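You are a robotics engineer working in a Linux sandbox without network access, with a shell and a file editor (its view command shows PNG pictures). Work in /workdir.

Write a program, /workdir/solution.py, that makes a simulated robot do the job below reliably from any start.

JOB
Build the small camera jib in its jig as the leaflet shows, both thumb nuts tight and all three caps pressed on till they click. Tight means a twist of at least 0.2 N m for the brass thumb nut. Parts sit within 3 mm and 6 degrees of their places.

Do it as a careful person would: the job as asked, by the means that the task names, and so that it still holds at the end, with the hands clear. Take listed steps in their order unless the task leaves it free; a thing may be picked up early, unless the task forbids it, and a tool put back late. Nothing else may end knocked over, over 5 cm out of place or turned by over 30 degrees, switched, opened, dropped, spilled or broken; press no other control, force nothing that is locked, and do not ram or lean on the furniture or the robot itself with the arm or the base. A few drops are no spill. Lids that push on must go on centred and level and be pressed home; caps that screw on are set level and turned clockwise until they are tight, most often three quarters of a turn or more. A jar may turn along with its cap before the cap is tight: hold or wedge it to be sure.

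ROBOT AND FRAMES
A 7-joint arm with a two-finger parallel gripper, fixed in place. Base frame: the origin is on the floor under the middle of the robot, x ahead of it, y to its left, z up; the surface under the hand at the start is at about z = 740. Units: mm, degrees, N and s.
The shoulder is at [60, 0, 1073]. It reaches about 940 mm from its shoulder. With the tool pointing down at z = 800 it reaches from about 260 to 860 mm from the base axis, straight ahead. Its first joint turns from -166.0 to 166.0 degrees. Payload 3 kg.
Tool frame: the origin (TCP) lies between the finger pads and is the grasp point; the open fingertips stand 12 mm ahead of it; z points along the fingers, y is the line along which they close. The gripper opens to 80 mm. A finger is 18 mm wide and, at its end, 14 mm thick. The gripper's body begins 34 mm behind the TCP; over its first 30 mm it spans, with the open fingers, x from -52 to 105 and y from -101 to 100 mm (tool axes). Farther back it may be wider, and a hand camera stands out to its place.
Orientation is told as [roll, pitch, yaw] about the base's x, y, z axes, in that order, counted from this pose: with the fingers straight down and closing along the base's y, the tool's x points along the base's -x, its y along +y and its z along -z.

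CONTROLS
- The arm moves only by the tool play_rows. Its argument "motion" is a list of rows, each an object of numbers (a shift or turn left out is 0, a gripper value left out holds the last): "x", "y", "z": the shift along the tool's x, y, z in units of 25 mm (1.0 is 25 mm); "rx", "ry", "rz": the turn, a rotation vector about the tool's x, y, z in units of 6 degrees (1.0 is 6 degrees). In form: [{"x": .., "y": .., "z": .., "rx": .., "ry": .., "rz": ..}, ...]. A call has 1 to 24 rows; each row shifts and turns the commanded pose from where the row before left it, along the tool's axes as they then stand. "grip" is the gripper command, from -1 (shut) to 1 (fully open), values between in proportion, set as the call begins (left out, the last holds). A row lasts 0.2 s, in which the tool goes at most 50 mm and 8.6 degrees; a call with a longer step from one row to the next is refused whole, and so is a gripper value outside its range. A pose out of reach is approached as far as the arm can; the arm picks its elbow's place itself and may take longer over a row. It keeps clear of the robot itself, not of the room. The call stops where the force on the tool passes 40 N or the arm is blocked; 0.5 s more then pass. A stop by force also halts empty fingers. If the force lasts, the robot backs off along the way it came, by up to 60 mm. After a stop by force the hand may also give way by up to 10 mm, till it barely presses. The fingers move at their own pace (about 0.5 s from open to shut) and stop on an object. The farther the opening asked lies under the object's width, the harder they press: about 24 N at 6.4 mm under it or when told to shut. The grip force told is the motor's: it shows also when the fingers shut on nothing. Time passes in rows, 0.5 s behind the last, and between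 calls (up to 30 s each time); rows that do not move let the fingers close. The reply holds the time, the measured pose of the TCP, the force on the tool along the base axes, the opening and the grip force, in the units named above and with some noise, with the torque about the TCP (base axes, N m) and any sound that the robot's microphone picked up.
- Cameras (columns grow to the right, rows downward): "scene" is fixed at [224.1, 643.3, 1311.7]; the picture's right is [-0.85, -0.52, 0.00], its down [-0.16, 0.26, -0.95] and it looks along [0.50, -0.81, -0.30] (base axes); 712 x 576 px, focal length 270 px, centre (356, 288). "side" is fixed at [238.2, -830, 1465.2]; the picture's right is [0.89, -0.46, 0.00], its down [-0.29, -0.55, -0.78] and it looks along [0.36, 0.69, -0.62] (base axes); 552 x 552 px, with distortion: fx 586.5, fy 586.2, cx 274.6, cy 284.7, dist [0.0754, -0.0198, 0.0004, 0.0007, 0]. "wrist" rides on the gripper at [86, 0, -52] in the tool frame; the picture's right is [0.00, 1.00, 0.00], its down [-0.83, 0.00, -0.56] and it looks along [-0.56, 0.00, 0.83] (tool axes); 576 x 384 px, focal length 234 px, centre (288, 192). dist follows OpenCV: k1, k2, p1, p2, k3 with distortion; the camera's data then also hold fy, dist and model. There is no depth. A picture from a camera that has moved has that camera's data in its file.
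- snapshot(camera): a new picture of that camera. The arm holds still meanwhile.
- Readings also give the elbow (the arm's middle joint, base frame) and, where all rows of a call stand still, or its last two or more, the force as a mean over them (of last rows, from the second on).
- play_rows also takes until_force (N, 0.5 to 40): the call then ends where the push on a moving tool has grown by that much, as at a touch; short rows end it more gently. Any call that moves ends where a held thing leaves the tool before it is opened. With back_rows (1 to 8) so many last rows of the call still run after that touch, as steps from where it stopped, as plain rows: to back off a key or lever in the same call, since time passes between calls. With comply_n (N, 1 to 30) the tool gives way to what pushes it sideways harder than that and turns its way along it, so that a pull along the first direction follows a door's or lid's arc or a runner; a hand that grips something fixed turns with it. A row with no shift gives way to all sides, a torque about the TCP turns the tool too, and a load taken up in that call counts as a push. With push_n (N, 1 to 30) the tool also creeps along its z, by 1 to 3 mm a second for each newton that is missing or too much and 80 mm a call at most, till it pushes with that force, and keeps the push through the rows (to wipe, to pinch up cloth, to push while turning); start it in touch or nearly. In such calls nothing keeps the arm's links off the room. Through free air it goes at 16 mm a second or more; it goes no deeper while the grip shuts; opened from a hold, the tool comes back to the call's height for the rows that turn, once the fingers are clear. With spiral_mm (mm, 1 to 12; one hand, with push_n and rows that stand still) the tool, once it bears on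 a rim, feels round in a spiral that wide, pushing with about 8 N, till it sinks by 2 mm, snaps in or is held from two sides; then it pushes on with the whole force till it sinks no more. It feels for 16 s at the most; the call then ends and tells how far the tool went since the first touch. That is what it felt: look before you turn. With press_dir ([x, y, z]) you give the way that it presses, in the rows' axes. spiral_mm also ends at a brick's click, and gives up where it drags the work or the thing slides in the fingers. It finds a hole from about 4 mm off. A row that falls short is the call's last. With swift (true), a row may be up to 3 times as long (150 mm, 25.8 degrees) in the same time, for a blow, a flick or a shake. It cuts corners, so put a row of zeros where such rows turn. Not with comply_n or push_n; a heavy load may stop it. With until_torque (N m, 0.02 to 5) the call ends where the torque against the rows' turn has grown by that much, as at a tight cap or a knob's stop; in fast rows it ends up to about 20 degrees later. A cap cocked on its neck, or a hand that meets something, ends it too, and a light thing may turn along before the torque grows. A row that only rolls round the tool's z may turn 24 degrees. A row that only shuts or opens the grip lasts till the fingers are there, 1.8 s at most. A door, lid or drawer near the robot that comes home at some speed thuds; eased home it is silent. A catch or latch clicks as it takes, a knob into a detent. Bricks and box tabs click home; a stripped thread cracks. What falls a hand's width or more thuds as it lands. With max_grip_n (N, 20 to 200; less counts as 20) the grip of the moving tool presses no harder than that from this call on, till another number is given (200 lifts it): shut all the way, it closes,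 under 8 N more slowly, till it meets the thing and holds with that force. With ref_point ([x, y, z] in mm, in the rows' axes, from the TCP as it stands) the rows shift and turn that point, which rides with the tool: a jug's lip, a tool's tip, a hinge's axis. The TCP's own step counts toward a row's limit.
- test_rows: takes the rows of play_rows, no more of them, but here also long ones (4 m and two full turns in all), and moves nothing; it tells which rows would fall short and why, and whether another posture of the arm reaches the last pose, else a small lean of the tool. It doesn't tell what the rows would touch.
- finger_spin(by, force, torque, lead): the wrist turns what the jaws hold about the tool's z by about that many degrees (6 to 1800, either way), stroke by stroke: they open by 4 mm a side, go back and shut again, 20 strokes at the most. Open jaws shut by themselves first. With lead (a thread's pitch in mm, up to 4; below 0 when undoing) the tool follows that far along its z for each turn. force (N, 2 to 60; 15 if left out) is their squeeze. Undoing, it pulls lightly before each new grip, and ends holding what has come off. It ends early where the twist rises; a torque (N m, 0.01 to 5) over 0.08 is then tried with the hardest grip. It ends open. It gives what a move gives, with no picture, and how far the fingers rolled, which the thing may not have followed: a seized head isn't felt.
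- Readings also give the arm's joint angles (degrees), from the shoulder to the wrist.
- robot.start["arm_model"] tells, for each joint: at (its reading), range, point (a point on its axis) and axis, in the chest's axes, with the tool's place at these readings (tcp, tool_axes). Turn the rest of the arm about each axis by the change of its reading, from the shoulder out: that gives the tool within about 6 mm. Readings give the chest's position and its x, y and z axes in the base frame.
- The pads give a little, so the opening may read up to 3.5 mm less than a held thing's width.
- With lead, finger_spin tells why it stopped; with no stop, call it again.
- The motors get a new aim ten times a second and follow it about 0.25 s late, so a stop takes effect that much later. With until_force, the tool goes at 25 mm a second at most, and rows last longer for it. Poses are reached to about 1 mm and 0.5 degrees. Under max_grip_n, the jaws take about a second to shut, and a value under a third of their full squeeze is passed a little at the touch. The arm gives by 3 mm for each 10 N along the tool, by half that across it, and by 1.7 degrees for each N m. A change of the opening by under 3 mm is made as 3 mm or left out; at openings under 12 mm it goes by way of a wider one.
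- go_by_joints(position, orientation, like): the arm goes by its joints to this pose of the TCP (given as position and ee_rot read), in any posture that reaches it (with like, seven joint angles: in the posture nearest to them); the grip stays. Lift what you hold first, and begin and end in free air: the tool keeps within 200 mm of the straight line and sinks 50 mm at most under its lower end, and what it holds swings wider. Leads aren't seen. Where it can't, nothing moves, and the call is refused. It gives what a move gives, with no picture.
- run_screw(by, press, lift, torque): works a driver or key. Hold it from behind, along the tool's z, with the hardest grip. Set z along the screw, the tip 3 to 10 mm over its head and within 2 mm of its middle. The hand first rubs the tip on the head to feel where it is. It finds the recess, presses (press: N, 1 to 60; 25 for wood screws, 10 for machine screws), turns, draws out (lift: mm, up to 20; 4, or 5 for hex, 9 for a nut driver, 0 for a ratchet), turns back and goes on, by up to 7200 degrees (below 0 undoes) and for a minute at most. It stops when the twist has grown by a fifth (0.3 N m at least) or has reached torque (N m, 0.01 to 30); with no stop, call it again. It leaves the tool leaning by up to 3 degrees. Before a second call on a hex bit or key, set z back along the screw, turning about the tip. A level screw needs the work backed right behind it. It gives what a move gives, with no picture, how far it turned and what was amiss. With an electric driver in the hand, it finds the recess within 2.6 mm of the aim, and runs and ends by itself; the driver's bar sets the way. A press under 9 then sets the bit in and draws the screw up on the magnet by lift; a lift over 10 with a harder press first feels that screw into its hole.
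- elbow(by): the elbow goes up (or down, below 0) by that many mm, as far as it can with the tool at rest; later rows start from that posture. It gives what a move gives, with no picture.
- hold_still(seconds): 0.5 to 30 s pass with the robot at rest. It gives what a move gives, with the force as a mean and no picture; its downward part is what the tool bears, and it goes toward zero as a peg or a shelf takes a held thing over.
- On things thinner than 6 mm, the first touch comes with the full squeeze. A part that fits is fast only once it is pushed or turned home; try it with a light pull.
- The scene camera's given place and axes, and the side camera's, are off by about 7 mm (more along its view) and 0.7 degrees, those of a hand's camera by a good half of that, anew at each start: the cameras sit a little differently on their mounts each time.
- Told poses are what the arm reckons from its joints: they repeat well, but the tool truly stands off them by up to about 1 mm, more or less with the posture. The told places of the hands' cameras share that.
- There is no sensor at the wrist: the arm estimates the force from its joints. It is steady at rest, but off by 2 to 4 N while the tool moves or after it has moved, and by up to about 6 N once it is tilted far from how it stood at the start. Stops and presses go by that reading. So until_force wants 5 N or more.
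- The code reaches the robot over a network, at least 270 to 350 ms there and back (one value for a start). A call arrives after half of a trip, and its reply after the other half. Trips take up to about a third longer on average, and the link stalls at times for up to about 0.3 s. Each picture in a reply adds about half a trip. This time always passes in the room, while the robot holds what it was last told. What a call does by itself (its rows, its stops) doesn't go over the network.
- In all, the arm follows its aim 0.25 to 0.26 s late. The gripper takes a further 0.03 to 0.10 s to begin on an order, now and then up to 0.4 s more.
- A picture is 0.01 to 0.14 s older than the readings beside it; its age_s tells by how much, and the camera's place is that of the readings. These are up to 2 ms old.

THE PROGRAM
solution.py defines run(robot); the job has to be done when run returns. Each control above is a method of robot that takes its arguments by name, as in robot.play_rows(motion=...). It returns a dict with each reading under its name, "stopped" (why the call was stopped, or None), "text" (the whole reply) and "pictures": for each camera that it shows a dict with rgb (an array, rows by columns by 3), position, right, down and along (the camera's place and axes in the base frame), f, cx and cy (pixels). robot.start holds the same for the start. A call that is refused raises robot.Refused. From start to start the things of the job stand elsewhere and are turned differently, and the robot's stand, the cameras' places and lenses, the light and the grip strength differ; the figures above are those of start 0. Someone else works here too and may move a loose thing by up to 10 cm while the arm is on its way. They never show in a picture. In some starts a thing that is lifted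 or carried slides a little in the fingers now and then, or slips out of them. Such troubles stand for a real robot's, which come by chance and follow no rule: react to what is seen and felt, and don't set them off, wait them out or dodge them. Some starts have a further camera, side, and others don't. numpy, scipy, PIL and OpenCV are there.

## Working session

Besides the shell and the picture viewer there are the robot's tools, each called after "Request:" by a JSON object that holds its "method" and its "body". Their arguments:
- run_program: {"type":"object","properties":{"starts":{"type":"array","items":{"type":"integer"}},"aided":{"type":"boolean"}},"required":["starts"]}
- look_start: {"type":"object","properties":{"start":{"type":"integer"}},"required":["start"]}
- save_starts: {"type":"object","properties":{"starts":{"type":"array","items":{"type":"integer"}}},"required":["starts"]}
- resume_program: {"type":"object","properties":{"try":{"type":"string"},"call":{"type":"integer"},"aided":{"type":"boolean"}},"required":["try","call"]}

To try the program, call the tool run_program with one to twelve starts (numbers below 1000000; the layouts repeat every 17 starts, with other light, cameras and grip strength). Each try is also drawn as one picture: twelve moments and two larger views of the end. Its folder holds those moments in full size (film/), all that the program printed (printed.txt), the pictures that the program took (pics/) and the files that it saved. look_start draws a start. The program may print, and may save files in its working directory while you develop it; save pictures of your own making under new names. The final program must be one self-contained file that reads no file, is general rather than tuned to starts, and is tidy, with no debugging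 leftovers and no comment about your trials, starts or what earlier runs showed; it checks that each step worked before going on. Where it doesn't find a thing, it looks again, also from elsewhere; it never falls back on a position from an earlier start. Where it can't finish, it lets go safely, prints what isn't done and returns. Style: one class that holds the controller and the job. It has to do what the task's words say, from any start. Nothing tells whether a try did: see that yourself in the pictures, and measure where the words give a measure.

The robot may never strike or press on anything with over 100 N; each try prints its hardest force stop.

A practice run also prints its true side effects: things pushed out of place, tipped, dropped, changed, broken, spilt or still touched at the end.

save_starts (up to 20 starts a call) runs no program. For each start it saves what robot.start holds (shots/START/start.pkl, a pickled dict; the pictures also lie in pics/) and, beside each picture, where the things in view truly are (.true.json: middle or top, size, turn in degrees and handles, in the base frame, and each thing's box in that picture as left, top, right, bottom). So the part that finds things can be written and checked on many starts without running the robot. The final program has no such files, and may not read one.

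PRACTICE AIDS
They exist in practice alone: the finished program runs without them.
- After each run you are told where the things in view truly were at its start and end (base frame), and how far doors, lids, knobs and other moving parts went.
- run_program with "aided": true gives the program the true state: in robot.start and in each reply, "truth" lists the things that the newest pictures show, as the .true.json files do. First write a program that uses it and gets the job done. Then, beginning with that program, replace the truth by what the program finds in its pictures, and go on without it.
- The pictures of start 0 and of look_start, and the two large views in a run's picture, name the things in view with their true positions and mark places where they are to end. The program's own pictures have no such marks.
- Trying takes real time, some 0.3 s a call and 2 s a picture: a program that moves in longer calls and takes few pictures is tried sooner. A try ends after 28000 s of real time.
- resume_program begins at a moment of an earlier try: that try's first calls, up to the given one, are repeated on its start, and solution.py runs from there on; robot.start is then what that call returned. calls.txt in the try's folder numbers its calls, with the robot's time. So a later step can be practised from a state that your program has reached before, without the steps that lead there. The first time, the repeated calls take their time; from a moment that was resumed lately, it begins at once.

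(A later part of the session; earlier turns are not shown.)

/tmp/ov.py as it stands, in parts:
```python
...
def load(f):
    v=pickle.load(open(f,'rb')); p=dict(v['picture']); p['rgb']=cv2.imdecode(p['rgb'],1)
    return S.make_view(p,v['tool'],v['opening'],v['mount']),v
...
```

```bash
cd /workdir; sed -n 400,760p src/e_job.py
```

```text
        self.drag(*max(options, key=lambda option: option[0])[1:], 30)

    def righting_hold(self, thing):
        """The best way to grip a tilted part so that leaning the hand over rights it, as far as that goes; or None."""
        points, own, plans = self.obstacles(but=thing), cloud([thing]), []
        along, up = thing.pose[:3, 0], thing.pose[:3, 2]
        for hold in GRIPS[thing.name]:
            if hold.any_yaw:
                yaws = np.degrees(np.arctan2(up[1], up[0])) + np.arange(0, 360, 180 if abs(up[2]) < 0.9 else 30)
            else:
                yaws = heading(thing.pose) + np.array([0, 180])
            point = carry(thing.pose, (hold.x, hold.y, hold.tips + (10 if hold.width < 10 else 3)))
            for yaw, lean, aside, rise in itertools.product(yaws, range(-48, 25, 12), (0, -4, 4), (3, 6, 9)):
                ahead = turn("z", yaw)[:, 0]
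                swing = np.arctan2(up @ ahead, up[2]) if hold.any_yaw else -np.arctan(along[2] / (along @ ahead))
                last = np.clip(lean + np.degrees(swing), -52, 26)
                left = slant(hand(point, yaw, last) @ inverse(hand(point, yaw, lean)) @ thing.pose)
                cost = hold.cost / 2 + left / 2 + (abs(lean) + abs(last)) / 10 + abs(aside) + rise
                take = Record(tool=hand(point + aside * ahead + (0, 0, rise), yaw, lean), opening=hold.width + 16)
                plans.append(Record(cost=cost, hold=hold, lean=last, take=take))
        for plan in sorted(plans, key=lambda plan: plan.cost):
            tool, opening = plan.take.tool, plan.take.opening
            tips = min(carry(tool, corners(box))[:, 2].min() for box in finger_boxes(opening)) - TABLE
            if tips > 1.5 and in_reach(tool) and in_reach(lifted(tool, 60), -3):
                if room(tool, opening, points) > 1.5 and room(tool, opening, own) > 1.5:
                    return plan
        return None

    def stand_up(self, thing, plan):
        """Takes a tilted part to a free place and leaves it there upright, or on its side if it lay upside down."""
        if not self.pick(thing, plan):
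            return
        self.in_hand, points, options = inverse(self.tool) @ thing.pose, self.obstacles(), []
        boxes = HAND_BOXES + finger_boxes(self.opening + 16)
        outline = np.vstack([carry(self.in_hand, np.vstack(HULLS[thing.name]))] + [corners(box) for box in boxes])
        for x, y, yaw in itertools.product(range(-270, -140, 30), range(-270, 271, 30), (0, 90, -90)):
            tool = hand(carry(self.jig.pose, (x, y, 0)), yaw, plan.lean)
            tool = lifted(tool, TABLE + 1.5 - carry(tool, outline)[:, 2].min())
            if in_reach(tool) and in_reach(lifted(tool, 80)):
                free = min(gap([("box", *box) for box in boxes], tool, points) + 15,
                           gap(KIT[thing.name].solids, tool @ self.in_hand, points), 60)
                options.append((free - apart(tool, self.tool) / 25, tool))
        if not options:
            raise Trouble(f"there is no place to stand the {thing.name} up")
        tool = max(options, key=lambda option: option[0])[1]
        self.travel(lifted(tool, 20))
        self.move(tool, 4, until_force=7)
        thing.pose = self.tool @ self.in_hand
        self.release(self.opening + 16)

    def set_right(self, thing):
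        """Does one thing towards getting a tilted part to stand upright on the table."""
        shape, way = KIT[thing.name], -thing.pose[:3, 2] * (1, 1, 0)
        points = self.obstacles(but=thing)
        on_edge = shape.half[0] > 100 and slant(thing.pose) > 80 and thing.pose[2, 3] < TABLE + 15
        if on_edge and all(gap(shape.solids, frame(far * way) @ thing.pose, points) > 3 for far in (0, 12, 24)):
            self.drag(thing, way, 18, over_rim=True)
        elif plan := self.righting_hold(thing):
            self.stand_up(thing, plan)
        else:
            self.drag_free(thing)

    def take(self, thing, target):
        """Picks the part up so that it can be set on target, first shifting it if it lies badly. Gives the plan."""
        for attempt in range(6):
            if attempt > 1 or thing.name in self.doubtful:
                if not self.study(thing) and is_tilted(thing):
                    self.loose.remove(thing)
                    raise Trouble(f"the {thing.name} is not where it was")
            if is_tilted(thing):
                self.doubtful.add(thing.name)
                self.set_right(thing)
                continue
            self.inspect(thing, (0, 0, 60, -60, 120, 0)[attempt])
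            plan = self.best_hold(thing, target, (0,) if thing.name == "thumb nut" else (0, 3, 6, 12))
            if plan:
                if self.pick(thing, plan):
                    return plan
                continue
            spot = self.free_spot(thing, heading(target))
            plan = self.best_hold(thing, spot, (0, 6, 12, 18, 24, -18, -24, -30, -36, -42, -48), worst=99)
            if not plan:
                self.drag_free(thing)
            elif self.pick(thing, plan):
                self.set_down(spot)
        raise Trouble(f"the {thing.name} cannot be gripped")

    # ------------------------------------------------------------ mounting

    def lower(self, goal, early):
        """Lowers the held part over its pins or into its pocket. Tells whether it went all the way."""
        for feel in (False, True, False):
            if feel and not early:
                self.push(10, spiral_mm=4)
                DEV.log("  spiral", self.reading["text"].split("chest axes")[1][70:330].replace("\n", " "))  #dev
            else:
                self.rise(goal[2, 3] + (early or -3) - self.tool[2, 3], 4, until_force=12)
            DEV.log("  down", self.tool[:3, 3] - goal[:3, 3])  #dev
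            if self.tool[2, 3] - goal[2, 3] < early + 1.5:
                return True
        return False

    def start_cap(self, goal):
        """Presses the held cap on until it clicks. Tells whether it is on its pin at least."""
        self.move(lifted(goal, 5), 3)
        for force in (10, 16, 22):
            if not self.clicked:
                self.push(force, **({"spiral_mm": 4} if self.tool[2, 3] - goal[2, 3] > 7 else {"comply_n": 3}))
                DEV.log("  pressed", force, self.tool[:3, 3] - goal[:3, 3])  #dev
        self.push(3)
        return self.clicked or self.tool[2, 3] - goal[2, 3] < 5

    def start_nut(self, goal):
        """Sets the held nut on its pin and gives it a first part of a turn. Tells whether it stands low enough."""
        self.rise(goal[2, 3] + 3 - self.tool[2, 3], 3, until_force=8)
        DEV.log("  down", self.tool[:3, 3] - goal[:3, 3])  #dev
        self.roll(np.clip(wrist_yaw(self.tool) - self.free_yaws(self.tool[:3, 3])[0], 1, 70), 8, sink=2)
        DEV.log("  started", self.tool[:3, 3] - goal[:3, 3])  #dev
        return self.tool[2, 3] - goal[2, 3] < NUT_TRAVEL + 3

    def put_on(self, step, wary):
        """Takes a part to its place and leaves it there. If wary, one that seems to have slid is not even tried."""
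        thing = self.locate(step.name)
        plan = self.take(thing, step.target)
        target = flat(*step.target[:3, 3], wrist_yaw(plan.put.tool)) if KIT[step.name].round else step.target
        clear = step.top - target[2, 3] + 9
        for _ in range(2):
            self.travel(lifted(target, clear) @ inverse(self.in_hand))
            view = self.look()
            if wary and self.has_slid(view):
                raise Trouble(f"the {step.name} has slid in the fingers")
            near = self.others(thing) + [Record(name=thing.name, pose=self.tool @ self.in_hand)]
            local = fit(view, step.anchors, target, (1, 1, 0.1, 0, 0, 0.1), (2, 2, 0, 0, 0, 0), near, 60)
            DEV.log("  local", local.change, local.share)  #dev
            goal = (target @ nudge(0.7 * local.change) if local.share > 0.6 else target) @ inverse(self.in_hand)
            self.settle(lifted(goal, clear))
            if "cap" in step.name:
                on = self.start_cap(goal)
            else:
                on = self.start_nut(goal) if step.name == "thumb nut" else self.lower(goal, plan.early)
            if on:
                felt = (goal + self.tool)[:2, 3] / 2 + (goal[:3, :3] @ self.in_hand[:3, 3])[:2]
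                step.target = flat(*felt, target[2, 3], heading(target))
                self.loose.remove(thing)
                self.release(plan.put.opening)
                return
            self.rise(goal[2, 3] + clear - self.tool[2, 3], 5)
        raise Trouble(f"the {step.name} does not go on")

    def free_yaws(self, centre):
        """The lowest and the highest yaw through which the half open hand can roll about the point."""
        points, ends = self.obstacles(), []
        for side in (-1, 1):
            yaws = side * np.arange(0, 91, 6)
            free = [in_reach(hand(centre, yaw)) and room(hand(centre, yaw), 36, points) > 3 for yaw in yaws[1:]]
            ends.append(float(yaws[(free + [False]).index(False)]))
        return ends

    def stroke(self, centre, low, high):
        """Grips the nut about centre and turns it from the high yaw to the low one. Gives where its axis was felt."""
        start = hand(centre, high)
        self.move(start)
        self.settle(start)
        self.shut()
        if abs(self.opening - 2 * KIT["thumb nut"].half[0]) > 4:
            raise Trouble("the thumb nut is not on its pin")
        across = self.tool[:3, 1] * (1, 1, 0)
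        felt = centre + 0.5 * across * (across @ (self.tool[:3, 3] - centre))
        self.roll(high - low, 12, sink=1.5)
        self.set_jaws(36)
        return felt

    def touch_top(self, top, yaw, opening):
        """Sets the fingertips lightly on a nut or cap whose top should be at the point. Tells how much higher it is."""
        above = hand(top + (0, 0, 22), yaw)
        self.rise(max(above[2, 3] - self.tool[2, 3], 0))
        if abs(self.opening - opening) > 2:
            self.set_jaws(opening)
        self.move(above)
        self.settle(above)
        self.push(7, rows=10)
        return self.tool[2, 3] - 12 - top[2]

    def run_down(self, seat, low, high):
        """Turns the nut until it sinks no more and the pads slip on it. Gives the middle of its top."""
        centre, height = seat + (0, 0, 18.5), NUT_TRAVEL
        self.play([{"x": 0.0}], max_grip_n=34)
        for _ in range(5):
            self.set_jaws(36)
            self.travel(hand(centre + (0, 0, 25), high))
            for _ in range(int(np.ceil(max(height + 0.6, 0.8) / PITCH * 360 / (high - low)))):
                centre = self.stroke(centre, low, high)
            top = np.r_[centre[:2], seat[2] + KIT["thumb nut"].height]
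            last, height = height, self.touch_top(top, low, 0)
            self.rise(10)
            DEV.log("  nut", height, centre, low, high)  #dev
            if height < 2 and last - height < 0.4:
                self.play([{"x": 0.0}], max_grip_n=200)
                return top
        raise Trouble("the thumb nut does not run down")

    def tighten(self, seat):
        """Screws the nut down, then turns it on with the fingertips pressed on its top: they bite where pads slip."""
        low, high = self.free_yaws(seat + (0, 0, 18.5))
        if high - low < 30:
            raise Trouble("there is no room to turn the thumb nut")
        top = self.run_down(seat, low, high)
        for _ in range(8):
            self.touch_top(top, high - 5, 10.5)
            self.push(30, comply_n=3)
            self.roll(high - low - 10, 8, sink=3.5)
            DEV.log("  rub", round(high - 5 - wrist_yaw(self.tool)), self.reading["ft_force"][2], self.reading["torque"][2])  #dev
            self.push(2)
        self.rise(30)

    def press_cap(self, step):
        """Presses a cap that has not clicked yet home with the shut fingertips."""
        top = carry(step.target, (0, 0, KIT[step.name].height))
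        yaw = wrist_yaw(self.fingertips_on(top, None))
        self.travel(hand(top + (0, 0, 40), yaw))
        self.touch_top(top, yaw, 0)
        for force in (20, 30):
            if not self.clicked:
                self.push(force, comply_n=3)
        height = self.tool[2, 3] - 12 - top[2]
        DEV.log("  cap top", height, self.clicked)  #dev
        self.push(2)
        self.rise(30)
        if not self.clicked and abs(height) > 1:
            raise Trouble(f"the {step.name} does not click")

    def seen_in_place(self, step, rises=(0,)):
        """The part as it is seen at its place, or one of the rises over it, from either of two sides; else None."""
        place = step.target[:3, 3]
        self.set_jaws(80)
        for off in (0, 60):
            view = self.look_at(place + (0, 0, 8), 150 + 0.45 * KIT[step.name].half[0], bearing(place) + off)
            for model in [Record(name=step.name, pose=lifted(step.target, rise)) for rise in rises]:
                seen = fit(view, [model], model.pose, (2, 2, 0.1, 0.1, 0.1, 1), (3, 3, 0, 0, 0, 0), self.others())
                DEV.log("  check", step.name, seen.change, seen.share)  #dev
                coloured = "bracket" not in step.name or colour_share(view, model, self.table) > 0.4
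                if coloured and seen.share > 0.6 and np.linalg.norm(seen.change[:2]) < 2.5:
                    pose = seen.motion @ model.pose
                    return Record(name=step.name, pose=flat(*pose[:2, 3], place[2], heading(pose)))
        return None

    def let_go(self):
        """Puts a held part back where it was taken, and lifts the hand clear."""
        if self.held:
            self.set_down(self.held.pose)
        else:
            self.release(min(self.opening + 12, 80))

    def is_left_there(self, step, placed, shift):
        """After a mishap: maps the bench anew and tells whether the step's part is at its place by now."""
        self.let_go()
        views = self.survey(shift)
        self.map_parts(views)
        if not self.missing(step.name):
            return False
        if self.seen_in_place(step, (0, 3.5, NUT_TRAVEL) if step.name == "thumb nut" or "cap" in step.name else (0,)):
            return True
        self.search_fallen(step.name, views)
        return placed and self.missing(step.name) > 0 and step.name != "thumb nut"

    def do_step(self, step):
        """Mounts one part, and tries again after a mishap."""
        placed = False
        for attempt in range(7):
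            try:
                placed = doubted = attempt > 0 and self.is_left_there(step, placed, (-8, 0, 8)[attempt % 3])
                if not placed:
                    self.clicked = False
                    self.put_on(step, wary=attempt < 2)
                    placed = True
                if step.name == "thumb nut":
                    self.tighten(step.target[:3, 3])
                if "cap" in step.name and not self.clicked:
                    self.press_cap(step)
                part = self.seen_in_place(step)
                if not part and not doubted:
                    raise Trouble("it is not seen at its place")
                self.fixed.append(part or Record(name=step.name, pose=step.target))
                return
            except Trouble as trouble:
                print(f"Trying the {step.name} again: {trouble}.")
                self.doubtful.add(step.name)
                DEV.log("TROUBLE", trouble)  #dev
        raise Trouble(f"the {step.name} could not be mounted")

    def mounted(self, name):
        return next(thing for thing in self.fixed if thing.name == name)

    def find_post(self, boom):
        """The top of the boom's post, measured anew: the boom's play on its pins shows most at that end."""
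        top = (-185, 0, 49.5)
        post = frame(carry(boom.pose, top) - (0, 0, 30))
        for off in (0, 60):
            view = self.look_at(post[:3, 3], 140, bearing(post[:3, 3]) + off)
            seen = fit(view, [boom], post, (3, 3, 0.1, 0, 0, 0.3), (4, 4, 0, 0, 0, 0), self.others(boom), 40)
            DEV.log("  post", seen.change, seen.share)  #dev
            if seen.share > 0.6:
                boom.pose = seen.motion @ boom.pose
                break
        return carry(boom.pose, top)

    def steps(self):
        """The leaflet's steps: the part, its place, what that place is on, and the height of the pins or rim there."""
        def step(name, target, anchors, top):
            return Record(name=name, target=target, anchors=anchors, top=top)

        jig = self.jig.pose
        yield step("mast bracket", jig @ flat(-1.5, 55, POCKET), [self.jig], TABLE + 18)
        yield step("camera bracket", jig @ flat(6.5, -185, POCKET), [self.jig], TABLE + 18)
        brackets = [self.mounted("mast bracket"), self.mounted("camera bracket")]
        pins = [[carry(bracket.pose, (solid[1], 0, solid[4])) for solid in KIT[bracket.name].solids[2:]]
                for bracket in brackets]
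        for bracket, pair in zip(brackets, pins):
            for pin in pair[::-1]:
                yield step("spacer", flat(*pin[:2], TABLE + 26), [bracket], pin[2])
        for name, a, b in zip(("boom", "levelling bar"), *pins):
            holes = [mark[1] for mark in KIT[name].marks]
            midway = flat(*(a + b)[:2] / 2, TABLE + 34, np.degrees(np.arctan2(*(b - a)[1::-1])))
            yield step(name, midway @ flat(-np.mean(holes), 0, 0), brackets, b[2])
        for name, bracket, pair in zip(("thumb nut", "pin cap"), brackets, pins):
            for pin in pair[::-1]:
                yield step(name, flat(*pin[:2], TABLE + 46), [bracket], pin[2])
        boom = self.mounted("boom")
        post = self.find_post(boom)
        for name, height in (("large counterweight", 46), ("small counterweight", 60), ("post cap", 72)):
            yield step(name, flat(*post[:2], TABLE + height), [boom], post[2])

    def give_up(self, trouble):
        """Lets go safely and tells what is left to do."""
        try:
            self.let_go()
        except Trouble as further:
            print(f"The hand could not be cleared: {further}.")
        self.loose = []
        left = [f"{self.missing(name)} x {name}" for name in PARTS if self.missing(name)]
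        print(f"Stopped, since {trouble}. Not mounted: {', '.join(left)}.")

    def build(self):
        try:
            self.map_parts(self.find_jig())
            for shift in (8, -8):
                if any(self.missing(name) for name in PARTS):
                    self.map_parts(self.survey(shift))
            for step in self.steps():
                DEV.log("STEP", step.name, "t", self.reading["time_s"])  #dev
                self.do_step(step)
            self.rise(50)
            print("The jib is built.")
        except Exception as trouble:  # whatever ends the job, the hand is cleared first
            self.give_up(trouble)


def run(robot):
    JibBuilder(robot).build()
```

```bash
cd /workdir; ls runs | tail -30; ls runs/035_start201; cat runs/035_start201/printed.txt; grep -n -i "short" runs/035_start201/calls.txt | head; wc -l runs/035_start201/calls.txt; head -5 runs/035_start201/calls.txt
```

```text
034_start1076
034_start1108
034_start1111
035_start200
035_start201
035_start202
035_start203
035_start204
035_start205
035_start206
035_start207
035_start208
035_start209
035_start210
035_start211
036_start209
037_start1026
037_start1028
037_start200
037_start203
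037_start205
037_start206
037_start209
037_start210
037_start28
037_start39
037_start40
037_start43
038_start201
038_start209
calls.txt
film
film.png
pics
printed.txt
solution.py
Trying the mast bracket again: the mast bracket hangs by a thinner place.
Trying the boom again: the boom slipped out of the fingers.
Trying the thumb nut again: the thumb nut slipped out of the fingers.
Trying the pin cap again: the arm fell short.
Trying the pin cap again: the place is out of reach.
Trying the pin cap again: the place is out of reach.
Trying the pin cap again: the place is out of reach.
Trying the pin cap again: the place is out of reach.
Trying the pin cap again: the place is out of reach.
Trying the pin cap again: the place is out of reach.
Stopped, since the pin cap could not be mounted. Not mounted: 1 x large counterweight, 1 x small counterweight, 1 x post cap, 1 x pin cap.
916 runs/035_start201/calls.txt
1 0.9 s play_rows
2 5.0 s play_rows
3 5.3 s snapshot
4 8.2 s play_rows
5 8.6 s snapshot
```

```bash
cd /workdir; cat src/y_dev.py; cat dev/far.py; cat dev/build.sh dev/final.sh
```

```text
import pickle
np.set_printoptions(precision=2, suppress=True, linewidth=220)


class Dev:
    calls = 0

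    def log(self, *a):
        with open("log.txt", "a") as f:
            print(f"[{self.calls}]", *[round(float(x), 2) if isinstance(x, (float, np.floating)) else x for x in a], file=f)

    def reply(self, b, options, full=False):
        self.calls += 1
        r = b.reading
        extra = {k: v for k, v in r.items() if k not in ("position", "ee_rot", "ft_force", "torque", "grip_width", "grip_force",
                 "joint angles", "stopped", "text", "time_s", "elbow", "chest position", "chest axes", "pictures", "truth", "mean force")
                 and "joints allow" not in k and "stopped" not in k and "stops so far" not in k}
        self.log("    >", " ".join(f"{k}={v:.2g}" for k, v in options.items() if k != "press_dir"), r["position"], r["ee_rot"], "F", r["ft_force"], "T", r["torque"], "w", r["grip_width"], r["grip_force"],
                 "STOP " + r["stopped"].split("; the commanded")[0].replace("the force on the tool changed by as much as was asked", "force").replace("stopped in ", "") if r["stopped"] else "", ("EXTRA", extra) if extra else "")
        if full:
            self.log("TEXT", repr(r["text"]))

    def snap(self, b, reply):
        self.calls += 1
        picture = dict(reply["pictures"]["wrist"])
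        picture["rgb"] = cv2.imencode(".png", np.asarray(picture["rgb"]))[1]
        self.truth = reply.get("truth")
        self.seen = getattr(self, "seen", []) + [self.calls]
        pickle.dump(dict(picture=picture, tool=b.tool, opening=b.opening, mount=b.mount, table=b.table, truth=self.truth,
                         held=b.held and b.held.name, in_hand=b.in_hand, fixed=[(t.name, t.pose) for t in b.fixed],
                         loose=[(t.name, t.pose) for t in b.loose if t is not b.held]), open(f"view_{self.calls:03d}.pkl", "wb"))

    DROPS = False
    dropped = set()

    def drop(self, b, poses):
        """Rehearses a slip: lets go in the middle of a carry, once a step."""
        if not self.DROPS or not b.held or len(b.fixed) in self.dropped or len(poses) < 6:
            return
        if not self.dropped:
            self.rng = np.random.default_rng(int(1000 * b.jig.pose[0, 3]))
        self.dropped.add(len(b.fixed))
        if self.rng.random() < 0.35:
            return
        n = int(self.rng.integers(3, len(poses) - 1))
        b.follow(poses[:max(1, n - 3)])
        name, b.held = b.held.name, None
        b.follow(poses[max(1, n - 3):n + 1], grip=float(np.clip((b.opening + 6) / 40 - 1, -1, 1)))
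        self.log("DROP", name, poses[max(0, n - 3)][:3, 3])
        raise Trouble(f"dropped {name}")

    def study(self, b, thing, found):
        middle = carry(found.pose, (0, 0, KIT[thing.name].height / 2))
        true = [t for t in self.truth or [] if thing.name.replace("lling", "ling") in t.get("name", "") and "centre" in t]
        true = min(true, key=lambda t: np.linalg.norm(np.array(t["centre"]) - middle), default=None)
        self.log("  study", thing.name, middle, "slant", slant(found.pose), "up", found.pose[:3, 2], "score", found.score,
                 "TRUE", true and (true["centre"], true.get("tilt"), true.get("yaw")))
        pickle.dump(dict(name=thing.name, rough=thing.pose, found=found.pose, score=found.score, true=true,
                         known=[(t.name, t.pose) for t in b.others(thing)], views=self.seen[-4:]), open(f"study_{self.calls:03d}.pkl", "wb"))

    def things(self, things):
        self.log("map", "; ".join(f"{t.name} {t.pose[0, 3]:.0f},{t.pose[1, 3]:.0f},{t.pose[2, 3]:.0f} {heading(t.pose):.0f} s{t.score:.2f}" for t in things))


DEV = Dev()


def run(robot):
    b = JibBuilder(robot)
    b.map_parts(b.find_jig())
    for thing in sorted(b.loose, key=lambda t: -apart(t.pose, frame(SHOULDER)))[:1]:
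        target = b.jig.pose @ (flat(6.5, -185, POCKET) if "bracket" in thing.name else flat(43, -185, 46))
        for k in range(2):
            try:
                b.take(thing, target)
                print(thing.name, "taken")
                b.set_down(b.free_spot(thing, 0))
                break
            except Trouble as t:
                print(thing.name, t)
                DEV.log("TROUBLE", t)
                b.let_go()
#!/bin/sh
cd /workdir && cat src/[a-y]_*.py > solution.py && python3 -c "import solution"
#!/bin/sh
cd /workdir; cat src/[a-x]_*.py | grep -v '#dev$' > ${1:-solution.py}
```

```bash
cd /workdir; sed -n 640,916p runs/035_start201/calls.txt | awk '{printf "%s|", $0} END{print ""}' | sed 's/ s play_rows/p/g; s/ s snapshot/S/g'; ls runs/035_start201/pics | wc -l; ls runs/035_start201/pics | tail -130 | tr '\n' ' '
```

```text
640 1371.0p|641 1372.1p|642 1373.2p|643 1376.1p|644 1378.5p|645 1380.8p|646 1383.3p|647 1384.4p|648 1386.6p|649 1387.8p|650 1388.8p|651 1391.7p|652 1394.2p|653 1396.1p|654 1398.5p|655 1399.6p|656 1401.5p|657 1402.5p|658 1403.6p|659 1406.5p|660 1409.0p|661 1411.3p|662 1413.8p|663 1414.9p|664 1417.4p|665 1418.4p|666 1419.5p|667 1422.4p|668 1424.8p|669 1427.1p|670 1429.6p|671 1430.8p|672 1432.8p|673 1435.7p|674 1438.1p|675 1441.2p|676 1443.6p|677 1444.8p|678 1447.8p|679 1448.9p|680 1449.9p|681 1452.8p|682 1455.2p|683 1458.0p|684 1460.4p|685 1461.5p|686 1464.4p|687 1465.5p|688 1466.6p|689 1469.4p|690 1472.0p|691 1474.6p|692 1477.0p|693 1478.3p|694 1479.8p|695 1482.3p|696 1482.7S|697 1483.9p|698 1488.0p|699 1488.4S|700 1490.6p|701 1491.8p|702 1492.2S|703 1494.3p|704 1495.6p|705 1498.9p|706 1500.0p|707 1500.3S|708 1501.5p|709 1502.6p|710 1504.5p|711 1506.8p|712 1509.2p|713 1510.5p|714 1511.8p|715 1513.4p|716 1515.4p|717 1515.8S|718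 1517.0p|719 1520.2p|720 1520.5S|721 1526.7p|722 1530.3p|723 1531.6p|724 1532.7p|725 1533.0S|726 1535.0p|727 1536.2p|728 1540.0p|729 1541.0p|730 1543.1p|731 1544.3p|732 1546.7p|733 1547.9p|734 1549.2p|735 1550.7p|736 1556.6p|737 1558.5p|738 1558.8S|739 1561.7p|740 1562.0S|741 1565.1p|742 1565.5S|743 1568.1p|744 1568.5S|745 1571.7p|746 1572.0S|747 1575.2p|748 1575.5S|749 1579.2p|750 1585.1p|751 1586.2p|752 1586.5S|753 1588.6p|754 1589.0S|755 1591.2p|756 1591.6S|757 1597.6p|758 1599.8p|759 1600.2S|760 1607.3p|761 1613.1p|762 1616.2p|763 1616.5S|764 1617.9p|765 1619.2p|766 1620.2p|767 1626.0p|768 1627.5p|769 1627.9S|770 1630.8p|771 1631.1S|772 1634.2p|773 1634.6S|774 1637.3p|775 1637.7S|776 1640.8p|777 1641.2S|778 1644.3p|779 1644.7S|780 1648.3p|781 1654.3p|782 1655.8p|783 1656.2S|784 1658.3p|785 1658.7S|786 1660.8p|787 1661.2S|788 1667.1p|789 1669.6p|790 1670.0S|791 1676.4p|792 1682.4p|793 1685.6p|794 1686.0S|795 1687.4p|796 1688.8p|797 1689.8p|798 1695.5p|799 1695.9S|800 1699.0p|801 1699.4S|802 1702.3p|803 1702.6S|804 1705.4p|805 1705.7S|806 1708.8p|807 1709.1S|808 1712.2p|809 1712.6S|810 1716.3p|811 1721.8p|812 1722.2S|813 1724.3p|814 1724.7S|815 1726.7p|816 1727.0S|817 1733.1p|818 1734.9p|819 1735.2S|820 1742.5p|821 1748.4p|822 1751.0p|823 1751.4S|824 1752.8p|825 1754.1p|826 1755.2p|827 1761.0p|828 1762.0p|829 1762.4S|830 1764.9p|831 1765.3S|832 1768.3p|833 1768.7S|834 1771.4p|835 1771.7S|836 1774.8p|837 1775.1S|838 1779.1p|839 1779.5S|840 1783.8p|841 1789.7p|842 1790.8p|843 1791.2S|844 1793.4p|845 1793.7S|846 1795.9p|847 1796.2S|848 1802.2p|849 1804.4p|850 1804.8S|851 1812.0p|852 1817.9p|853 1821.0p|854 1821.4S|855 1822.8p|856 1824.0p|857 1825.0p|858 1831.6p|859 1833.1p|860 1833.4S|861 1837.0p|862 1837.4S|863 1840.5p|864 1840.9S|865 1843.5p|866 1843.9S|867 1847.1p|868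 1847.4S|869 1851.3p|870 1851.7S|871 1855.0p|872 1861.0p|873 1862.6p|874 1863.0S|875 1865.0p|876 1865.4S|877 1868.2p|878 1868.5S|879 1874.6p|880 1877.1p|881 1877.5S|882 1884.8p|883 1890.7p|884 1893.8p|885 1894.1S|886 1895.5p|887 1896.9p|888 1898.0p|889 1904.4p|890 1904.8S|891 1908.4p|892 1908.8S|893 1911.8p|894 1912.2S|895 1914.8p|896 1915.3S|897 1919.1p|898 1919.4S|899 1922.5p|900 1922.9S|901 1927.3p|902 1932.7p|903 1933.1S|904 1935.2p|905 1935.6S|906 1937.7p|907 1938.0S|908 1943.9p|909 1946.0p|910 1946.3S|911 1953.3p|912 1959.2p|913 1962.3p|914 1962.6S|915 1964.1p|916 1965.4p|
336
799_wrist.json 799_wrist.png 801_wrist.json 801_wrist.png 803_wrist.json 803_wrist.png 806_wrist.json 806_wrist.png 808_wrist.json 808_wrist.png 812_wrist.json 812_wrist.png 814_wrist.json 814_wrist.png 816_wrist.json 816_wrist.png 819_wrist.json 819_wrist.png 823_wrist.json 823_wrist.png 829_wrist.json 829_wrist.png 831_wrist.json 831_wrist.png 833_wrist.json 833_wrist.png 835_wrist.json 835_wrist.png 837_wrist.json 837_wrist.png 839_wrist.json 839_wrist.png 844_wrist.json 844_wrist.png 846_wrist.json 846_wrist.png 848_wrist.json 848_wrist.png 851_wrist.json 851_wrist.png 855_wrist.json 855_wrist.png 860_wrist.json 860_wrist.png 862_wrist.json 862_wrist.png 864_wrist.json 864_wrist.png 866_wrist.json 866_wrist.png 868_wrist.json 868_wrist.png 870_wrist.json 870_wrist.png 873_wrist.json 873_wrist.png 875_wrist.json 875_wrist.png 877_wrist.json 877_wrist.png 880_wrist.json 880_wrist.png 885_wrist.json 885_wrist.png 891_wrist.json 891_wrist.png 893_wrist.json 893_wrist.png 895_wrist.json 895_wrist.png 897_wrist.json 897_wrist.png 899_wrist.json 899_wrist.png 901_wrist.json 901_wrist.png 905_wrist.json 905_wrist.png 907_wrist.json 907_wrist.png 909_wrist.json 909_wrist.png 912_wrist.json 912_wrist.png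 916_wrist.json 916_wrist.png 922_wrist.json 922_wrist.png 924_wrist.json 924_wrist.png 927_wrist.json 927_wrist.png 929_wrist.json 929_wrist.png 931_wrist.json 931_wrist.png 933_wrist.json 933_wrist.png 937_wrist.json 937_wrist.png 939_wrist.json 939_wrist.png 941_wrist.json 941_wrist.png 944_wrist.json 944_wrist.png 948_wrist.json 948_wrist.png 953_wrist.json 953_wrist.png 955_wrist.json 955_wrist.png 957_wrist.json 957_wrist.png 959_wrist.json 959_wrist.png 961_wrist.json 961_wrist.png 963_wrist.json 963_wrist.png 966_wrist.json 966_wrist.png 968_wrist.json 968_wrist.png 971_wrist.json 971_wrist.png 974_wrist.json 974_wrist.png 978_wrist.json 978_wrist.png 
```

```bash
cd /workdir; tail -40 runs/038_start201/log.txt | cut -c1-260
```

```text
[26]     >  [697.3, -128.9, 899.2] [-0.2, 0.1, 88.8] F [0.2, 1.4, 1.0] T [-0.11, -0.14, 0.15] w 80.0 0.1  
[28]     >  [728.4, -129.4, 900.5] [0.1, 11.0, 133.9] F [1.0, 0.9, 0.7] T [-0.18, 0.05, 0.15] w 80.0 0.0  
[30]     >  [737.9, -130.1, 909.5] [-0.2, -0.3, 163.9] F [0.9, -0.8, 0.1] T [0.03, 0.03, 0.13] w 80.0 0.1  
[31] agreed 9
[31] jig [('jig', array([ 750.73, -129.98,  740.  ]), np.float64(-0.041490442276599385)), ('leaflet', array([ 912.75, -204.09,  740.  ]), np.float64(-12.042364600072107))]
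[31] map boom 522,-127,740 -76 s0.84; levelling bar 634,-53,740 -91 s0.66; mast bracket 868,91,740 -28 s0.71; camera bracket 748,-392,740 10 s0.72; large counterweight 595,138,740 0 s0.85; small counterweight 501,148,740 -0 s0.79; thumb nut 852,226,740 0 s0.84
[32]     > grip=1 [737.9, -129.8, 909.6] [-0.1, -0.2, 163.7] F [0.8, -0.7, 0.1] T [0.05, 0.01, 0.11] w 80.0 0.1  
[33]     >  [718.5, -483.4, 909.8] [0.0, -20.8, -10.5] F [1.8, 1.4, 1.3] T [-0.21, 0.15, 0.1] w 80.0 0.0  
[34]     >  [716.4, -540.1, 815.7] [-0.1, -23.9, -39.4] F [0.3, 0.7, 0.5] T [-0.17, -0.08, 0.09] w 80.0 0.1  
[35]   seen pin cap [ 739.82 -561.38  740.  ] 0.0 0.82 was [ 740.19 -561.32  740.  ]
[35]   pick pin cap 0 3.5 lean -48 yaw 135.0 open 36 early 0 left None cost 39.83
[36]     >  [656.9, -492.8, 816.0] [-0.2, 31.6, 94.8] F [1.5, 2.3, 0.7] T [-0.11, 0.12, 0.15] w 80.0 0.0  
[37]     >  [739.2, -561.8, 782.7] [-0.1, 47.9, 134.7] F [-0.4, 0.4, 0.8] T [-0.31, -0.16, 0.24] w 80.0 0.1  
[38]     > grip=-0.1 [739.1, -561.6, 782.1] [-0.2, 47.9, 134.6] F [0.0, -0.1, 0.9] T [-0.2, -0.16, 0.13] w 35.8 0.0  
[39]     >  [740.1, -561.6, 783.2] [-0.2, 47.9, 134.6] F [0.6, 0.4, 0.0] T [-0.2, -0.12, 0.04] w 35.8 0.1  
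[40]     >  [739.5, -560.7, 783.2] [0.4, 48.3, 135.5] F [0.0, 0.3, -0.4] T [-0.19, -0.17, 0.19] w 35.8 0.1  
[41]   still [ 0.04 -0.4   0.    0.    0.   -0.  ] 1.0
[42]     > until_force=10 [739.9, -561.8, 758.8] [-0.1, 47.8, 135.1] F [2.7, 1.2, 1.8] T [-0.26, 0.15, -0.11] w 35.8 0.1  
[43]     > grip=-1 [740.0, -561.6, 758.7] [-0.1, 47.9, 135.2] F [2.6, 1.3, 1.7] T [-0.27, 0.15, -0.11] w 18.8 42.9  
[44]     >  [501.4, -388.5, 816.8] [0.0, 48.0, 132.9] F [2.3, 1.9, 0.4] T [-0.21, 0.06, 0.07] w 18.8 43.0  
[45]     >  [501.5, -390.4, 779.2] [0.1, 48.0, 133.5] F [-0.1, 1.9, 2.5] T [-0.16, -0.07, 0.16] w 18.8 43.5  
[46]     > until_force=7 [501.2, -390.4, 758.2] [0.0, 48.0, 133.4] F [1.5, 1.1, 0.9] T [-0.27, -0.04, 0.1] w 18.8 43.3 STOP row 8: force 
[47]     > grip=-0.18 [501.2, -390.3, 758.2] [0.0, 48.0, 133.4] F [1.5, 1.2, 0.2] T [-0.29, -0.05, 0.12] w 32.8 0.0  
[48]     >  [501.0, -390.1, 798.1] [0.1, 47.9, 133.4] F [1.1, 2.3, 0.0] T [-0.38, -0.14, 0.13] w 32.8 0.0  
[49]     > grip=1 [501.3, -390.1, 797.9] [0.1, 48.0, 133.5] F [1.1, 2.3, -0.1] T [-0.37, -0.14, 0.13] w 80.0 0.0  
[50]     >  [500.1, -389.3, 822.8] [-0.1, 7.8, -13.5] F [2.1, -0.7, 2.5] T [0.09, 0.04, 0.14] w 80.0 0.1  
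[51]     >  [499.5, -389.5, 823.7] [0.5, 0.1, -41.9] F [0.1, 0.6, 0.2] T [-0.07, -0.15, 0.04] w 80.0 0.1  
[52]   seen pin cap [ 501.82 -389.59  740.  ] 0.0 0.86 was [ 500.54 -389.8   740.  ]
[52]   pick pin cap 0 3.5 lean 3 yaw -45.0 open 36 early 0 left None cost 4.86
[53]     >  [502.1, -389.6, 780.8] [-0.3, -3.1, -44.5] F [-0.4, 0.0, 0.6] T [0.04, -0.19, 0.22] w 80.0 0.0  
[54]     > grip=-0.1 [501.8, -389.8, 780.9] [-0.3, -3.2, -44.5] F [0.1, 0.3, 0.4] T [0.0, -0.14, 0.23] w 36.0 0.1  
[55]     >  [501.8, -389.9, 780.8] [0.0, -2.8, -45.1] F [0.0, 1.1, 1.3] T [-0.04, -0.14, 0.18] w 36.0 0.1  
[56]   still [-0.28 -0.01 -0.   -0.   -0.   -0.  ] 0.95
[57]     > until_force=10 [501.6, -389.2, 755.8] [0.0, -2.7, -45.1] F [1.0, 0.6, 1.1] T [-0.03, -0.07, 0.19] w 36.0 0.0  
[58]     > grip=-1 [501.6, -389.4, 756.0] [0.0, -2.8, -45.1] F [1.1, 0.6, 1.1] T [-0.04, -0.05, 0.18] w 18.8 42.8  
[59]     >  [500.4, -389.2, 814.4] [0.0, -3.0, -45.0] F [1.5, 2.4, 0.1] T [-0.28, 0.03, 0.05] w 18.8 43.1  
[60]     >  [500.3, -390.0, 775.7] [0.0, -3.0, -45.0] F [1.6, 1.7, 1.1] T [-0.19, -0.05, 0.1] w 18.8 42.4  
[61]     > until_force=7 [500.3, -390.1, 755.9] [0.0, -3.0, -45.0] F [-0.7, 1.0, 1.8] T [-0.13, -0.11, 0.13] w 18.8 43.0 STOP row 7: force 
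[62]     > grip=-0.18 [500.3, -390.1, 755.9] [0.0, -3.0, -45.0] F [-0.3, 0.7, 0.6] T [-0.13, -0.12, 0.14] w 32.8 0.0  
[63]     >  [499.9, -390.0, 795.6] [0.0, -3.2, -45.5] F [2.0, 1.5, 0.9] T [-0.03, 0.1, 0.17] w 32.8 0.0  
```

```bash
cd /workdir; python3 - <<'E'
import json,glob,numpy as np
fs=sorted(glob.glob('runs/035_start201/pics/*_wrist.json'))
for f in fs:
    n=int(f.split('/')[-1][:3])
    if 720<=n<=830:
        d=json.load(open(f))
        print(n,np.round(d['position']),np.round(d['along'],2),{k:v for k,v in d.items() if k in('time_s',)})
print(d.keys())
E
```

```text
754 [653. -65. 923.] [ 0.56 -0.06 -0.83] {}
757 [ 552. -477.  876.] [ 0.41 -0.39 -0.83] {}
761 [ 554. -476.  829.] [ 0.43 -0.43 -0.8 ] {}
766 [ 718. -270.  868.] [ 0.52 -0.31 -0.8 ] {}
776 [ 691. -270.  901.] [ 0.66 -0.28 -0.69] {}
779 [ 638. -478.  829.] [ 0.66 -0.54 -0.53] {}
784 [ 755. -574.  882.] [ 0.17 -0.17 -0.97] {}
797 [ 438.  177. 1029.] [ 0.23  0.11 -0.97] {}
799 [ 474.  -59. 1028.] [ 0.24 -0.03 -0.97] {}
801 [ 369. -278. 1028.] [ 0.19 -0.16 -0.97] {}
803 [ 553. -358.  989.] [ 0.39 -0.29 -0.87] {}
806 [619. -98. 997.] [ 0.37 -0.07 -0.93] {}
808 [646. 168. 988.] [ 0.47  0.13 -0.87] {}
812 [ 675. -447.  829.] [ 0.43 -0.73 -0.53] {}
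814 [ 640. -476.  828.] [ 0.66 -0.54 -0.52] {}
816 [ 618. -516.  831.] [ 0.8  -0.28 -0.53] {}
819 [ 757. -584.  900.] [-0.09  0.16 -0.98] {}
823 [ 641. -477.  829.] [ 0.66 -0.54 -0.53] {}
829 [ 410.  226. 1029.] [ 0.21  0.14 -0.97] {}
dict_keys(['position', 'right', 'down', 'along', 'f', 'cx', 'cy', 'age_s'])
```

```bash
cd /workdir; python3 - <<'E'
s=open('src/y_dev.py').read()
s=s.replace("        if full:\n","        if full or 'short' in r['text'] or 'reach' in r['text']:\n")
open('src/y_dev.py','w').write(s)
E
dev/build.sh; grep -h -o "TEXT.*" runs/0[0-3]*/log.txt | grep -i short | head -5 | cut -c1-900
```

```text
(no output)
```

Request:
{"method": "run_program", "body": {"starts": [201], "aided": true}}

```text
start 201: the program ran to its end; ended at 1996 s after 949 calls; force stops 13, the hardest at 44 N; side effects: none; picture: runs/039_start201/film.png
truly, at the start (base frame, mm): mast bracket middle [867.0, 90.0, 761.0], turned -119.0 degrees; camera bracket middle [749.0, -408.0, 763.0], turned -80.0 degrees; spacer middle [581.0, -354.0, 744.0], turned -82.0 degrees; spacer middle [647.0, -323.0, 744.0], turned -61.0 degrees; spacer middle [645.0, -370.0, 744.0], turned -74.0 degrees; spacer middle [667.0, -482.0, 744.0], turned -120.0 degrees; jib boom middle [522.0, -128.0, 765.0], turned -76.0 degrees; leveling bar middle [633.0, -54.0, 746.0], turned -91.0 degrees; large counterweight middle [595.0, 137.0, 747.0], turned -89.0 degrees; small counterweight middle [501.0, 148.0, 746.0], turned -69.0 degrees; brass thumb nut middle [851.0, 226.0, 748.0], turned -105.0 degrees; pin cap middle [739.0, -562.0, 747.0], turned -117.0 degrees; brass thumb nut middle [718.0, 157.0, 748.0], turned -116.0 degrees; pin cap middle [615.0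, -540.0, 747.0], turned -110.0 degrees; post cap middle [717.0, 212.0, 748.0], turned -92.0 degrees
truly, at the end (base frame, mm): mast bracket middle [748.0, -75.0, 773.0], turned -90.0 degrees; camera bracket middle [755.0, -331.0, 775.0], turned -90.0 degrees; spacer middle [793.0, -315.0, 770.0], turned -55.0 degrees; spacer middle [793.0, -75.0, 770.0], turned -83.0 degrees; spacer middle [738.0, -75.0, 770.0], turned -75.0 degrees; spacer middle [738.0, -315.0, 770.0], turned -76.0 degrees; jib boom middle [738.0, -130.0, 799.0], turned -90.0 degrees; leveling bar middle [793.0, -195.0, 780.0], turned -90.0 degrees; large counterweight middle [740.0, 56.0, 793.0], turned -43.0 degrees; small counterweight middle [740.0, 56.0, 806.0], turned -80.0 degrees; brass thumb nut middle [738.0, -75.0, 794.0], turned -145.0 degrees; pin cap middle [737.0, -315.0, 794.0], turned -115.0 degrees; brass thumb nut middle [793.0, -75.0, 794.0], turned 108.0 degrees; pin cap middle [792.0, -315.0, 794.0], turned -95.0 degrees; post cap middle [740.0, 55.0, 821.0], turned -107.0 degrees; leaflet middle [994.0, -224.0, 873.0], turned -101.0 degrees
Trying the spacer again: the spacer has slid in the fingers.
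Trying the thumb nut again: the thumb nut slipped out of the fingers.
Trying the pin cap again: the arm fell short.
Trying the pin cap again: the place is out of reach.
Trying the pin cap again: the place is out of reach.
The jib is built.
```

```bash
cd /workdir; n=$(grep -n "fell short" runs/039_start201/log.txt | head -1 | cut -d: -f1); sed -n "$((n-22)),$((n+14))p" runs/039_start201/log.txt | cut -c1-1200; grep -n "TEXT" runs/039_start201/log.txt | cut -c1-80; grep -n "pick pin\|drag\|TROUBLE\|study" runs/039_start201/log.txt | cut -c1-250
```

```text
[727]     > push_n=10 spiral_mm=4 [793.2, -315.1, 802.0] [0.2, -3.2, -29.6] F [0.2, 0.8, 1.2] T [-0.31, -0.05, 0.09] w 18.8 43.1 STOP row 8: it sank and bears again, or is held from two sides ('EXTRA', {'the tool went since the first touch': [-0.9, 0.0, -8.8], 'heard': 'snap'})
[727]   pressed 10 [-0.77 -0.27  0.11]
[728]     > push_n=3 [793.2, -315.2, 802.0] [0.2, -3.3, -29.6] F [-0.2, 1.4, 3.0] T [-0.3, -0.02, 0.1] w 18.8 43.2  
[729]     > grip=-0.3 [792.8, -315.1, 800.9] [0.2, -3.2, -29.6] F [0.9, 0.7, 0.6] T [-0.17, 0.17, 0.08] w 27.8 0.1  
[730]     >  [793.2, -315.1, 840.9] [0.2, -3.3, -29.6] F [0.0, 1.2, -0.3] T [-0.19, 0.0, 0.15] w 27.8 0.1  
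[731]     > grip=1 [793.2, -315.1, 840.7] [0.2, -3.3, -29.6] F [-0.1, 1.3, -0.6] T [-0.22, 0.0, 0.15] w 80.0 0.2  
[732]     >  [777.5, -308.2, 867.6] [-0.1, -12.1, -23.0] F [2.0, 0.3, 0.1] T [-0.19, 0.11, 0.12] w 80.0 0.0  
[733]   check pin cap [ 0.22  0.55 -0.01  0.   -0.01 -0.  ] 0.97
[733] STEP pin cap t 1568.2
[734]     > grip=1 [777.8, -308.3, 867.8] [-0.1, -12.0, -23.1] F [2.1, 0.3, 0.3] T [-0.19, 0.13, 0.13] w 80.0 0.2  
[735]     >  [715.7, -541.7, 816.3] [0.2, -24.2, -39.7] F [0.4, 2.2, 0.7] T [-0.31, -0.01, 0.01] w 80.0 0.1  
[736]   seen pin cap [ 740.01 -561.39  740.  ] 0.0 0.8 was [ 740.17 -561.43  740.  ]
[736]   pick pin cap 0 3.5 lean -48 yaw 135.0 open 36 early 0 left None cost 41.92
[737]     >  [657.5, -492.4, 816.2] [0.3, 31.2, 94.9] F [0.6, 1.5, 0.2] T [-0.18, 0.04, 0.19] w 80.0 0.0  
[738]     >  [739.7, -562.0, 783.5] [-0.1, 48.1, 134.8] F [0.4, 1.9, 1.0] T [-0.3, 0.06, 0.02] w 80.0 0.2  
[739]     > grip=-0.1 [739.9, -561.8, 783.4] [-0.1, 48.2, 134.8] F [0.4, 1.9, 0.9] T [-0.31, 0.05, 0.02] w 35.6 0.1  
[740]   still [-0.07 -0.51  0.    0.    0.    0.  ] 0.98
[741]     > until_force=10 [740.0, -561.4, 757.5] [0.0, 48.0, 134.9] F [1.3, 2.1, 0.9] T [-0.22, 0.16, -0.03] w 35.6 0.1  
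[742]     > grip=-1 [740.1, -561.5, 757.5] [0.0, 48.0, 134.9] F [0.7, 1.7, 1.2] T [-0.19, 0.1, 0.01] w 18.8 43.0  
[743]     >  [601.2, -390.2, 816.0] [0.2, 47.9, 138.6] F [0.9, 2.3, 0.5] T [-0.28, 0.02, -0.07] w 18.8 43.0  
[744]     >  [601.4, -390.7, 814.9] [0.3, 47.9, 138.8] F [1.3, 1.3, 0.4] T [-0.2, 0.01, -0.06] w 18.8 43.5  ('EXTRA', {'out of reach, approached as far as the arm can': 'row 1 (row 1: joint 6 at its end (1 is at the shoulder); short by 18.0 mm and 0.0 degrees)'})
[744] TEXT "time_s: 1593.1\nposition: [601.4, -390.7, 814.9]\nee_rot: [0.3, 47.9, 138.8]\nft_force: [1.3, 1.3, 0.4]\ntorque: [-0.2, 0.01, -0.06]\ngrip_width: 18.8\ngrip_force: 43.5\njoint angles: [-21.5, 45.6, -14.2, 121.3, 1.0, -32.9, -166.8]\nelbow: [315.1, -122.0, 1237.1]\nout of reach, approached as far as the arm can: row 1 (row 1: joint 6 at its end (1 is at the shoulder); short by 18.0 mm and 0.0 degrees)\njoints allow a turn about the tool's z of: [300.0, -50.0]\nchest position: [-0.0, -0.0, 1073.1]\nchest axes: [[1.0, 0.0, 0.0], [0.0, 1.0, 0.0], [0.0, 0.0, 1.0]]\nstops so far: 13, the hardest at 44 N"
[744] TROUBLE the arm fell short
[745]     >  [740.6, -560.5, 814.9] [0.2, 47.9, 135.3] F [-0.1, 1.8, -0.1] T [-0.29, -0.1, 0.0] w 18.8 42.9  
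[746]     >  [739.6, -561.2, 777.1] [-0.4, 48.2, 134.3] F [-1.0, 1.8, 0.4] T [-0.34, -0.15, 0.1] w 18.8 42.7  
[747]     > until_force=7 [740.1, -561.9, 757.3] [-0.2, 48.3, 134.5] F [1.2, 1.8, 0.9] T [-0.48, 0.04, 0.03] w 18.8 43.6 STOP row 8: force 
[748]     > grip=-0.18 [740.1, -561.9, 757.3] [-0.7, 47.9, 134.1] F [1.4, 2.6, -0.4] T [-0.56, 0.04, -0.01] w 32.8 0.2  
[749]     >  [739.4, -561.3, 796.4] [-0.7, 47.9, 134.2] F [1.0, 2.5, 0.2] T [-0.41, -0.05, 0.0] w 32.8 0.1  
[750]     > grip=1 [739.4, -561.6, 796.7] [-0.7, 47.9, 134.1] F [1.0, 2.6, 0.3] T [-0.41, -0.01, -0.03] w 79.8 0.0  
[751]     >  [553.7, 21.7, 949.1] [-0.3, 27.0, 51.1] F [-0.1, 1.3, 0.5] T [-0.01, -0.1, 0.18] w 79.8 0.0  
[752]     >  [494.3, 203.0, 950.3] [0.0, 19.8, 24.8] F [0.9, 1.0, 1.9] T [-0.06, -0.01, 0.15] w 79.8 0.1  
[754]     >  [535.9, -66.4, 948.9] [-0.2, 20.3, -8.1] F [-0.6, 2.9, 2.0] T [-0.27, -0.07, -0.04] w 79.8 0.0  
[756]     >  [417.1, -321.9, 949.0] [0.3, 20.3, -41.9] F [0.1, 1.0, 2.1] T [-0.07, 0.07, 0.12] w 79.8 0.1  
[758]     >  [618.4, -405.4, 930.4] [-0.1, 5.0, -35.8] F [-0.4, 0.5, 1.5] T [-0.05, -0.12, 0.21] w 79.8 0.2  
[760]     >  [691.6, -110.6, 929.8] [0.0, 11.5, -10.4] F [-0.5, 0.1, 2.3] T [-0.16, -0.15, 0.08] w 79.8 0.0  
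[762]     >  [721.0, 190.4, 929.7] [0.0, 5.3, 16.2] F [-0.7, 1.0, 0.5] T [0.0, -0.04, 0.05] w 79.8 0.0  
[763] map large counterweight 596,138,740 -0 s0.79; small counterweight 501,148,740 -0 s0.78; post cap 718,213,740 -0 s0.83; pin cap 741,-561,740 -0 s0.83
785:[744] TEXT "time_s: 1593.1\nposition: [601.4, -390.7, 814.9]\nee_rot: [0.3, 
89:[86] TROUBLE the spacer has slid in the fingers
108:[113]   study spacer [ 647.11 -323.16  744.  ] slant 0.0 up [-0. -0.  1.] score 0.76 TRUE ([647.0, -323.0, 744.0], 0, -83.0)
137:[141]   study spacer [ 644.9  -369.45  744.  ] slant 0.0 up [-0. -0.  1.] score 0.82 TRUE ([645.0, -370.0, 744.0], 0, -74.0)
164:[167]   study spacer [ 581.95 -353.71  744.  ] slant 0.0 up [-0.  0.  1.] score 0.81 TRUE ([581.0, -354.0, 744.0], 0, -82.0)
193:[195]   study spacer [ 667.17 -481.7   744.  ] slant 0.0 up [-0.  0.  1.] score 0.81 TRUE ([667.0, -482.0, 744.0], 0, -120.0)
283:[265] TROUBLE the thumb nut slipped out of the fingers
299:[289]   study thumb nut [735.23 112.8  748.  ] slant 0.0 up [-0. -0.  1.] score 0.88 TRUE ([735.0, 112.0, 748.0], 0, -135.0)
516:[494]   study thumb nut [851.64 226.4  748.  ] slant 0.0 up [-0. -0.  1.] score 0.84 TRUE ([851.0, 226.0, 748.0], 0, -105.0)
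539:[519]   study thumb nut [581.79  30.97 748.  ] slant 0.0 up [ 0. -0.  1.] score 0.91 TRUE ([581.0, 30.0, 748.0], 0, -118.0)
749:[713]   pick pin cap 0 3.5 lean 3 yaw -45.0 open 36 early 0 left None cost 9.9
776:[736]   pick pin cap 0 3.5 lean -48 yaw 135.0 open 36 early 0 left None cost 41.92
786:[744] TROUBLE the arm fell short
808:[774]   study pin cap [ 740.95 -561.49  747.25] slant 0.0 up [-0.  0.  1.] score 0.85 TRUE ([740.0, -562.0, 747.0], 0, -118.0)
813:[778] TROUBLE the place is out of reach
832:[805]   study pin cap [ 741.14 -561.53  747.25] slant 0.0 up [-0.  0.  1.] score 0.86 TRUE ([740.0, -562.0, 747.0], 0, -118.0)
837:[809] TROUBLE the place is out of reach
854:[834]   study pin cap [ 740.95 -561.64  747.25] slant 0.0 up [-0.  0.  1.] score 0.86 TRUE ([740.0, -562.0, 747.0], 0, -118.0)
859:[838]   pick pin cap 0 3.5 lean -48 yaw 135.0 open 36 early 0 left None cost 41.91
879:[861]   study pin cap [ 601.55 -390.54  747.25] slant 0.0 up [-0. -0.  1.] score 0.87 TRUE ([601.0, -391.0, 747.0], 0, -115.0)
883:[864]   pick pin cap 0 3.5 lean 0 yaw -30.0 open 36 early 0 left None cost 8.64
```

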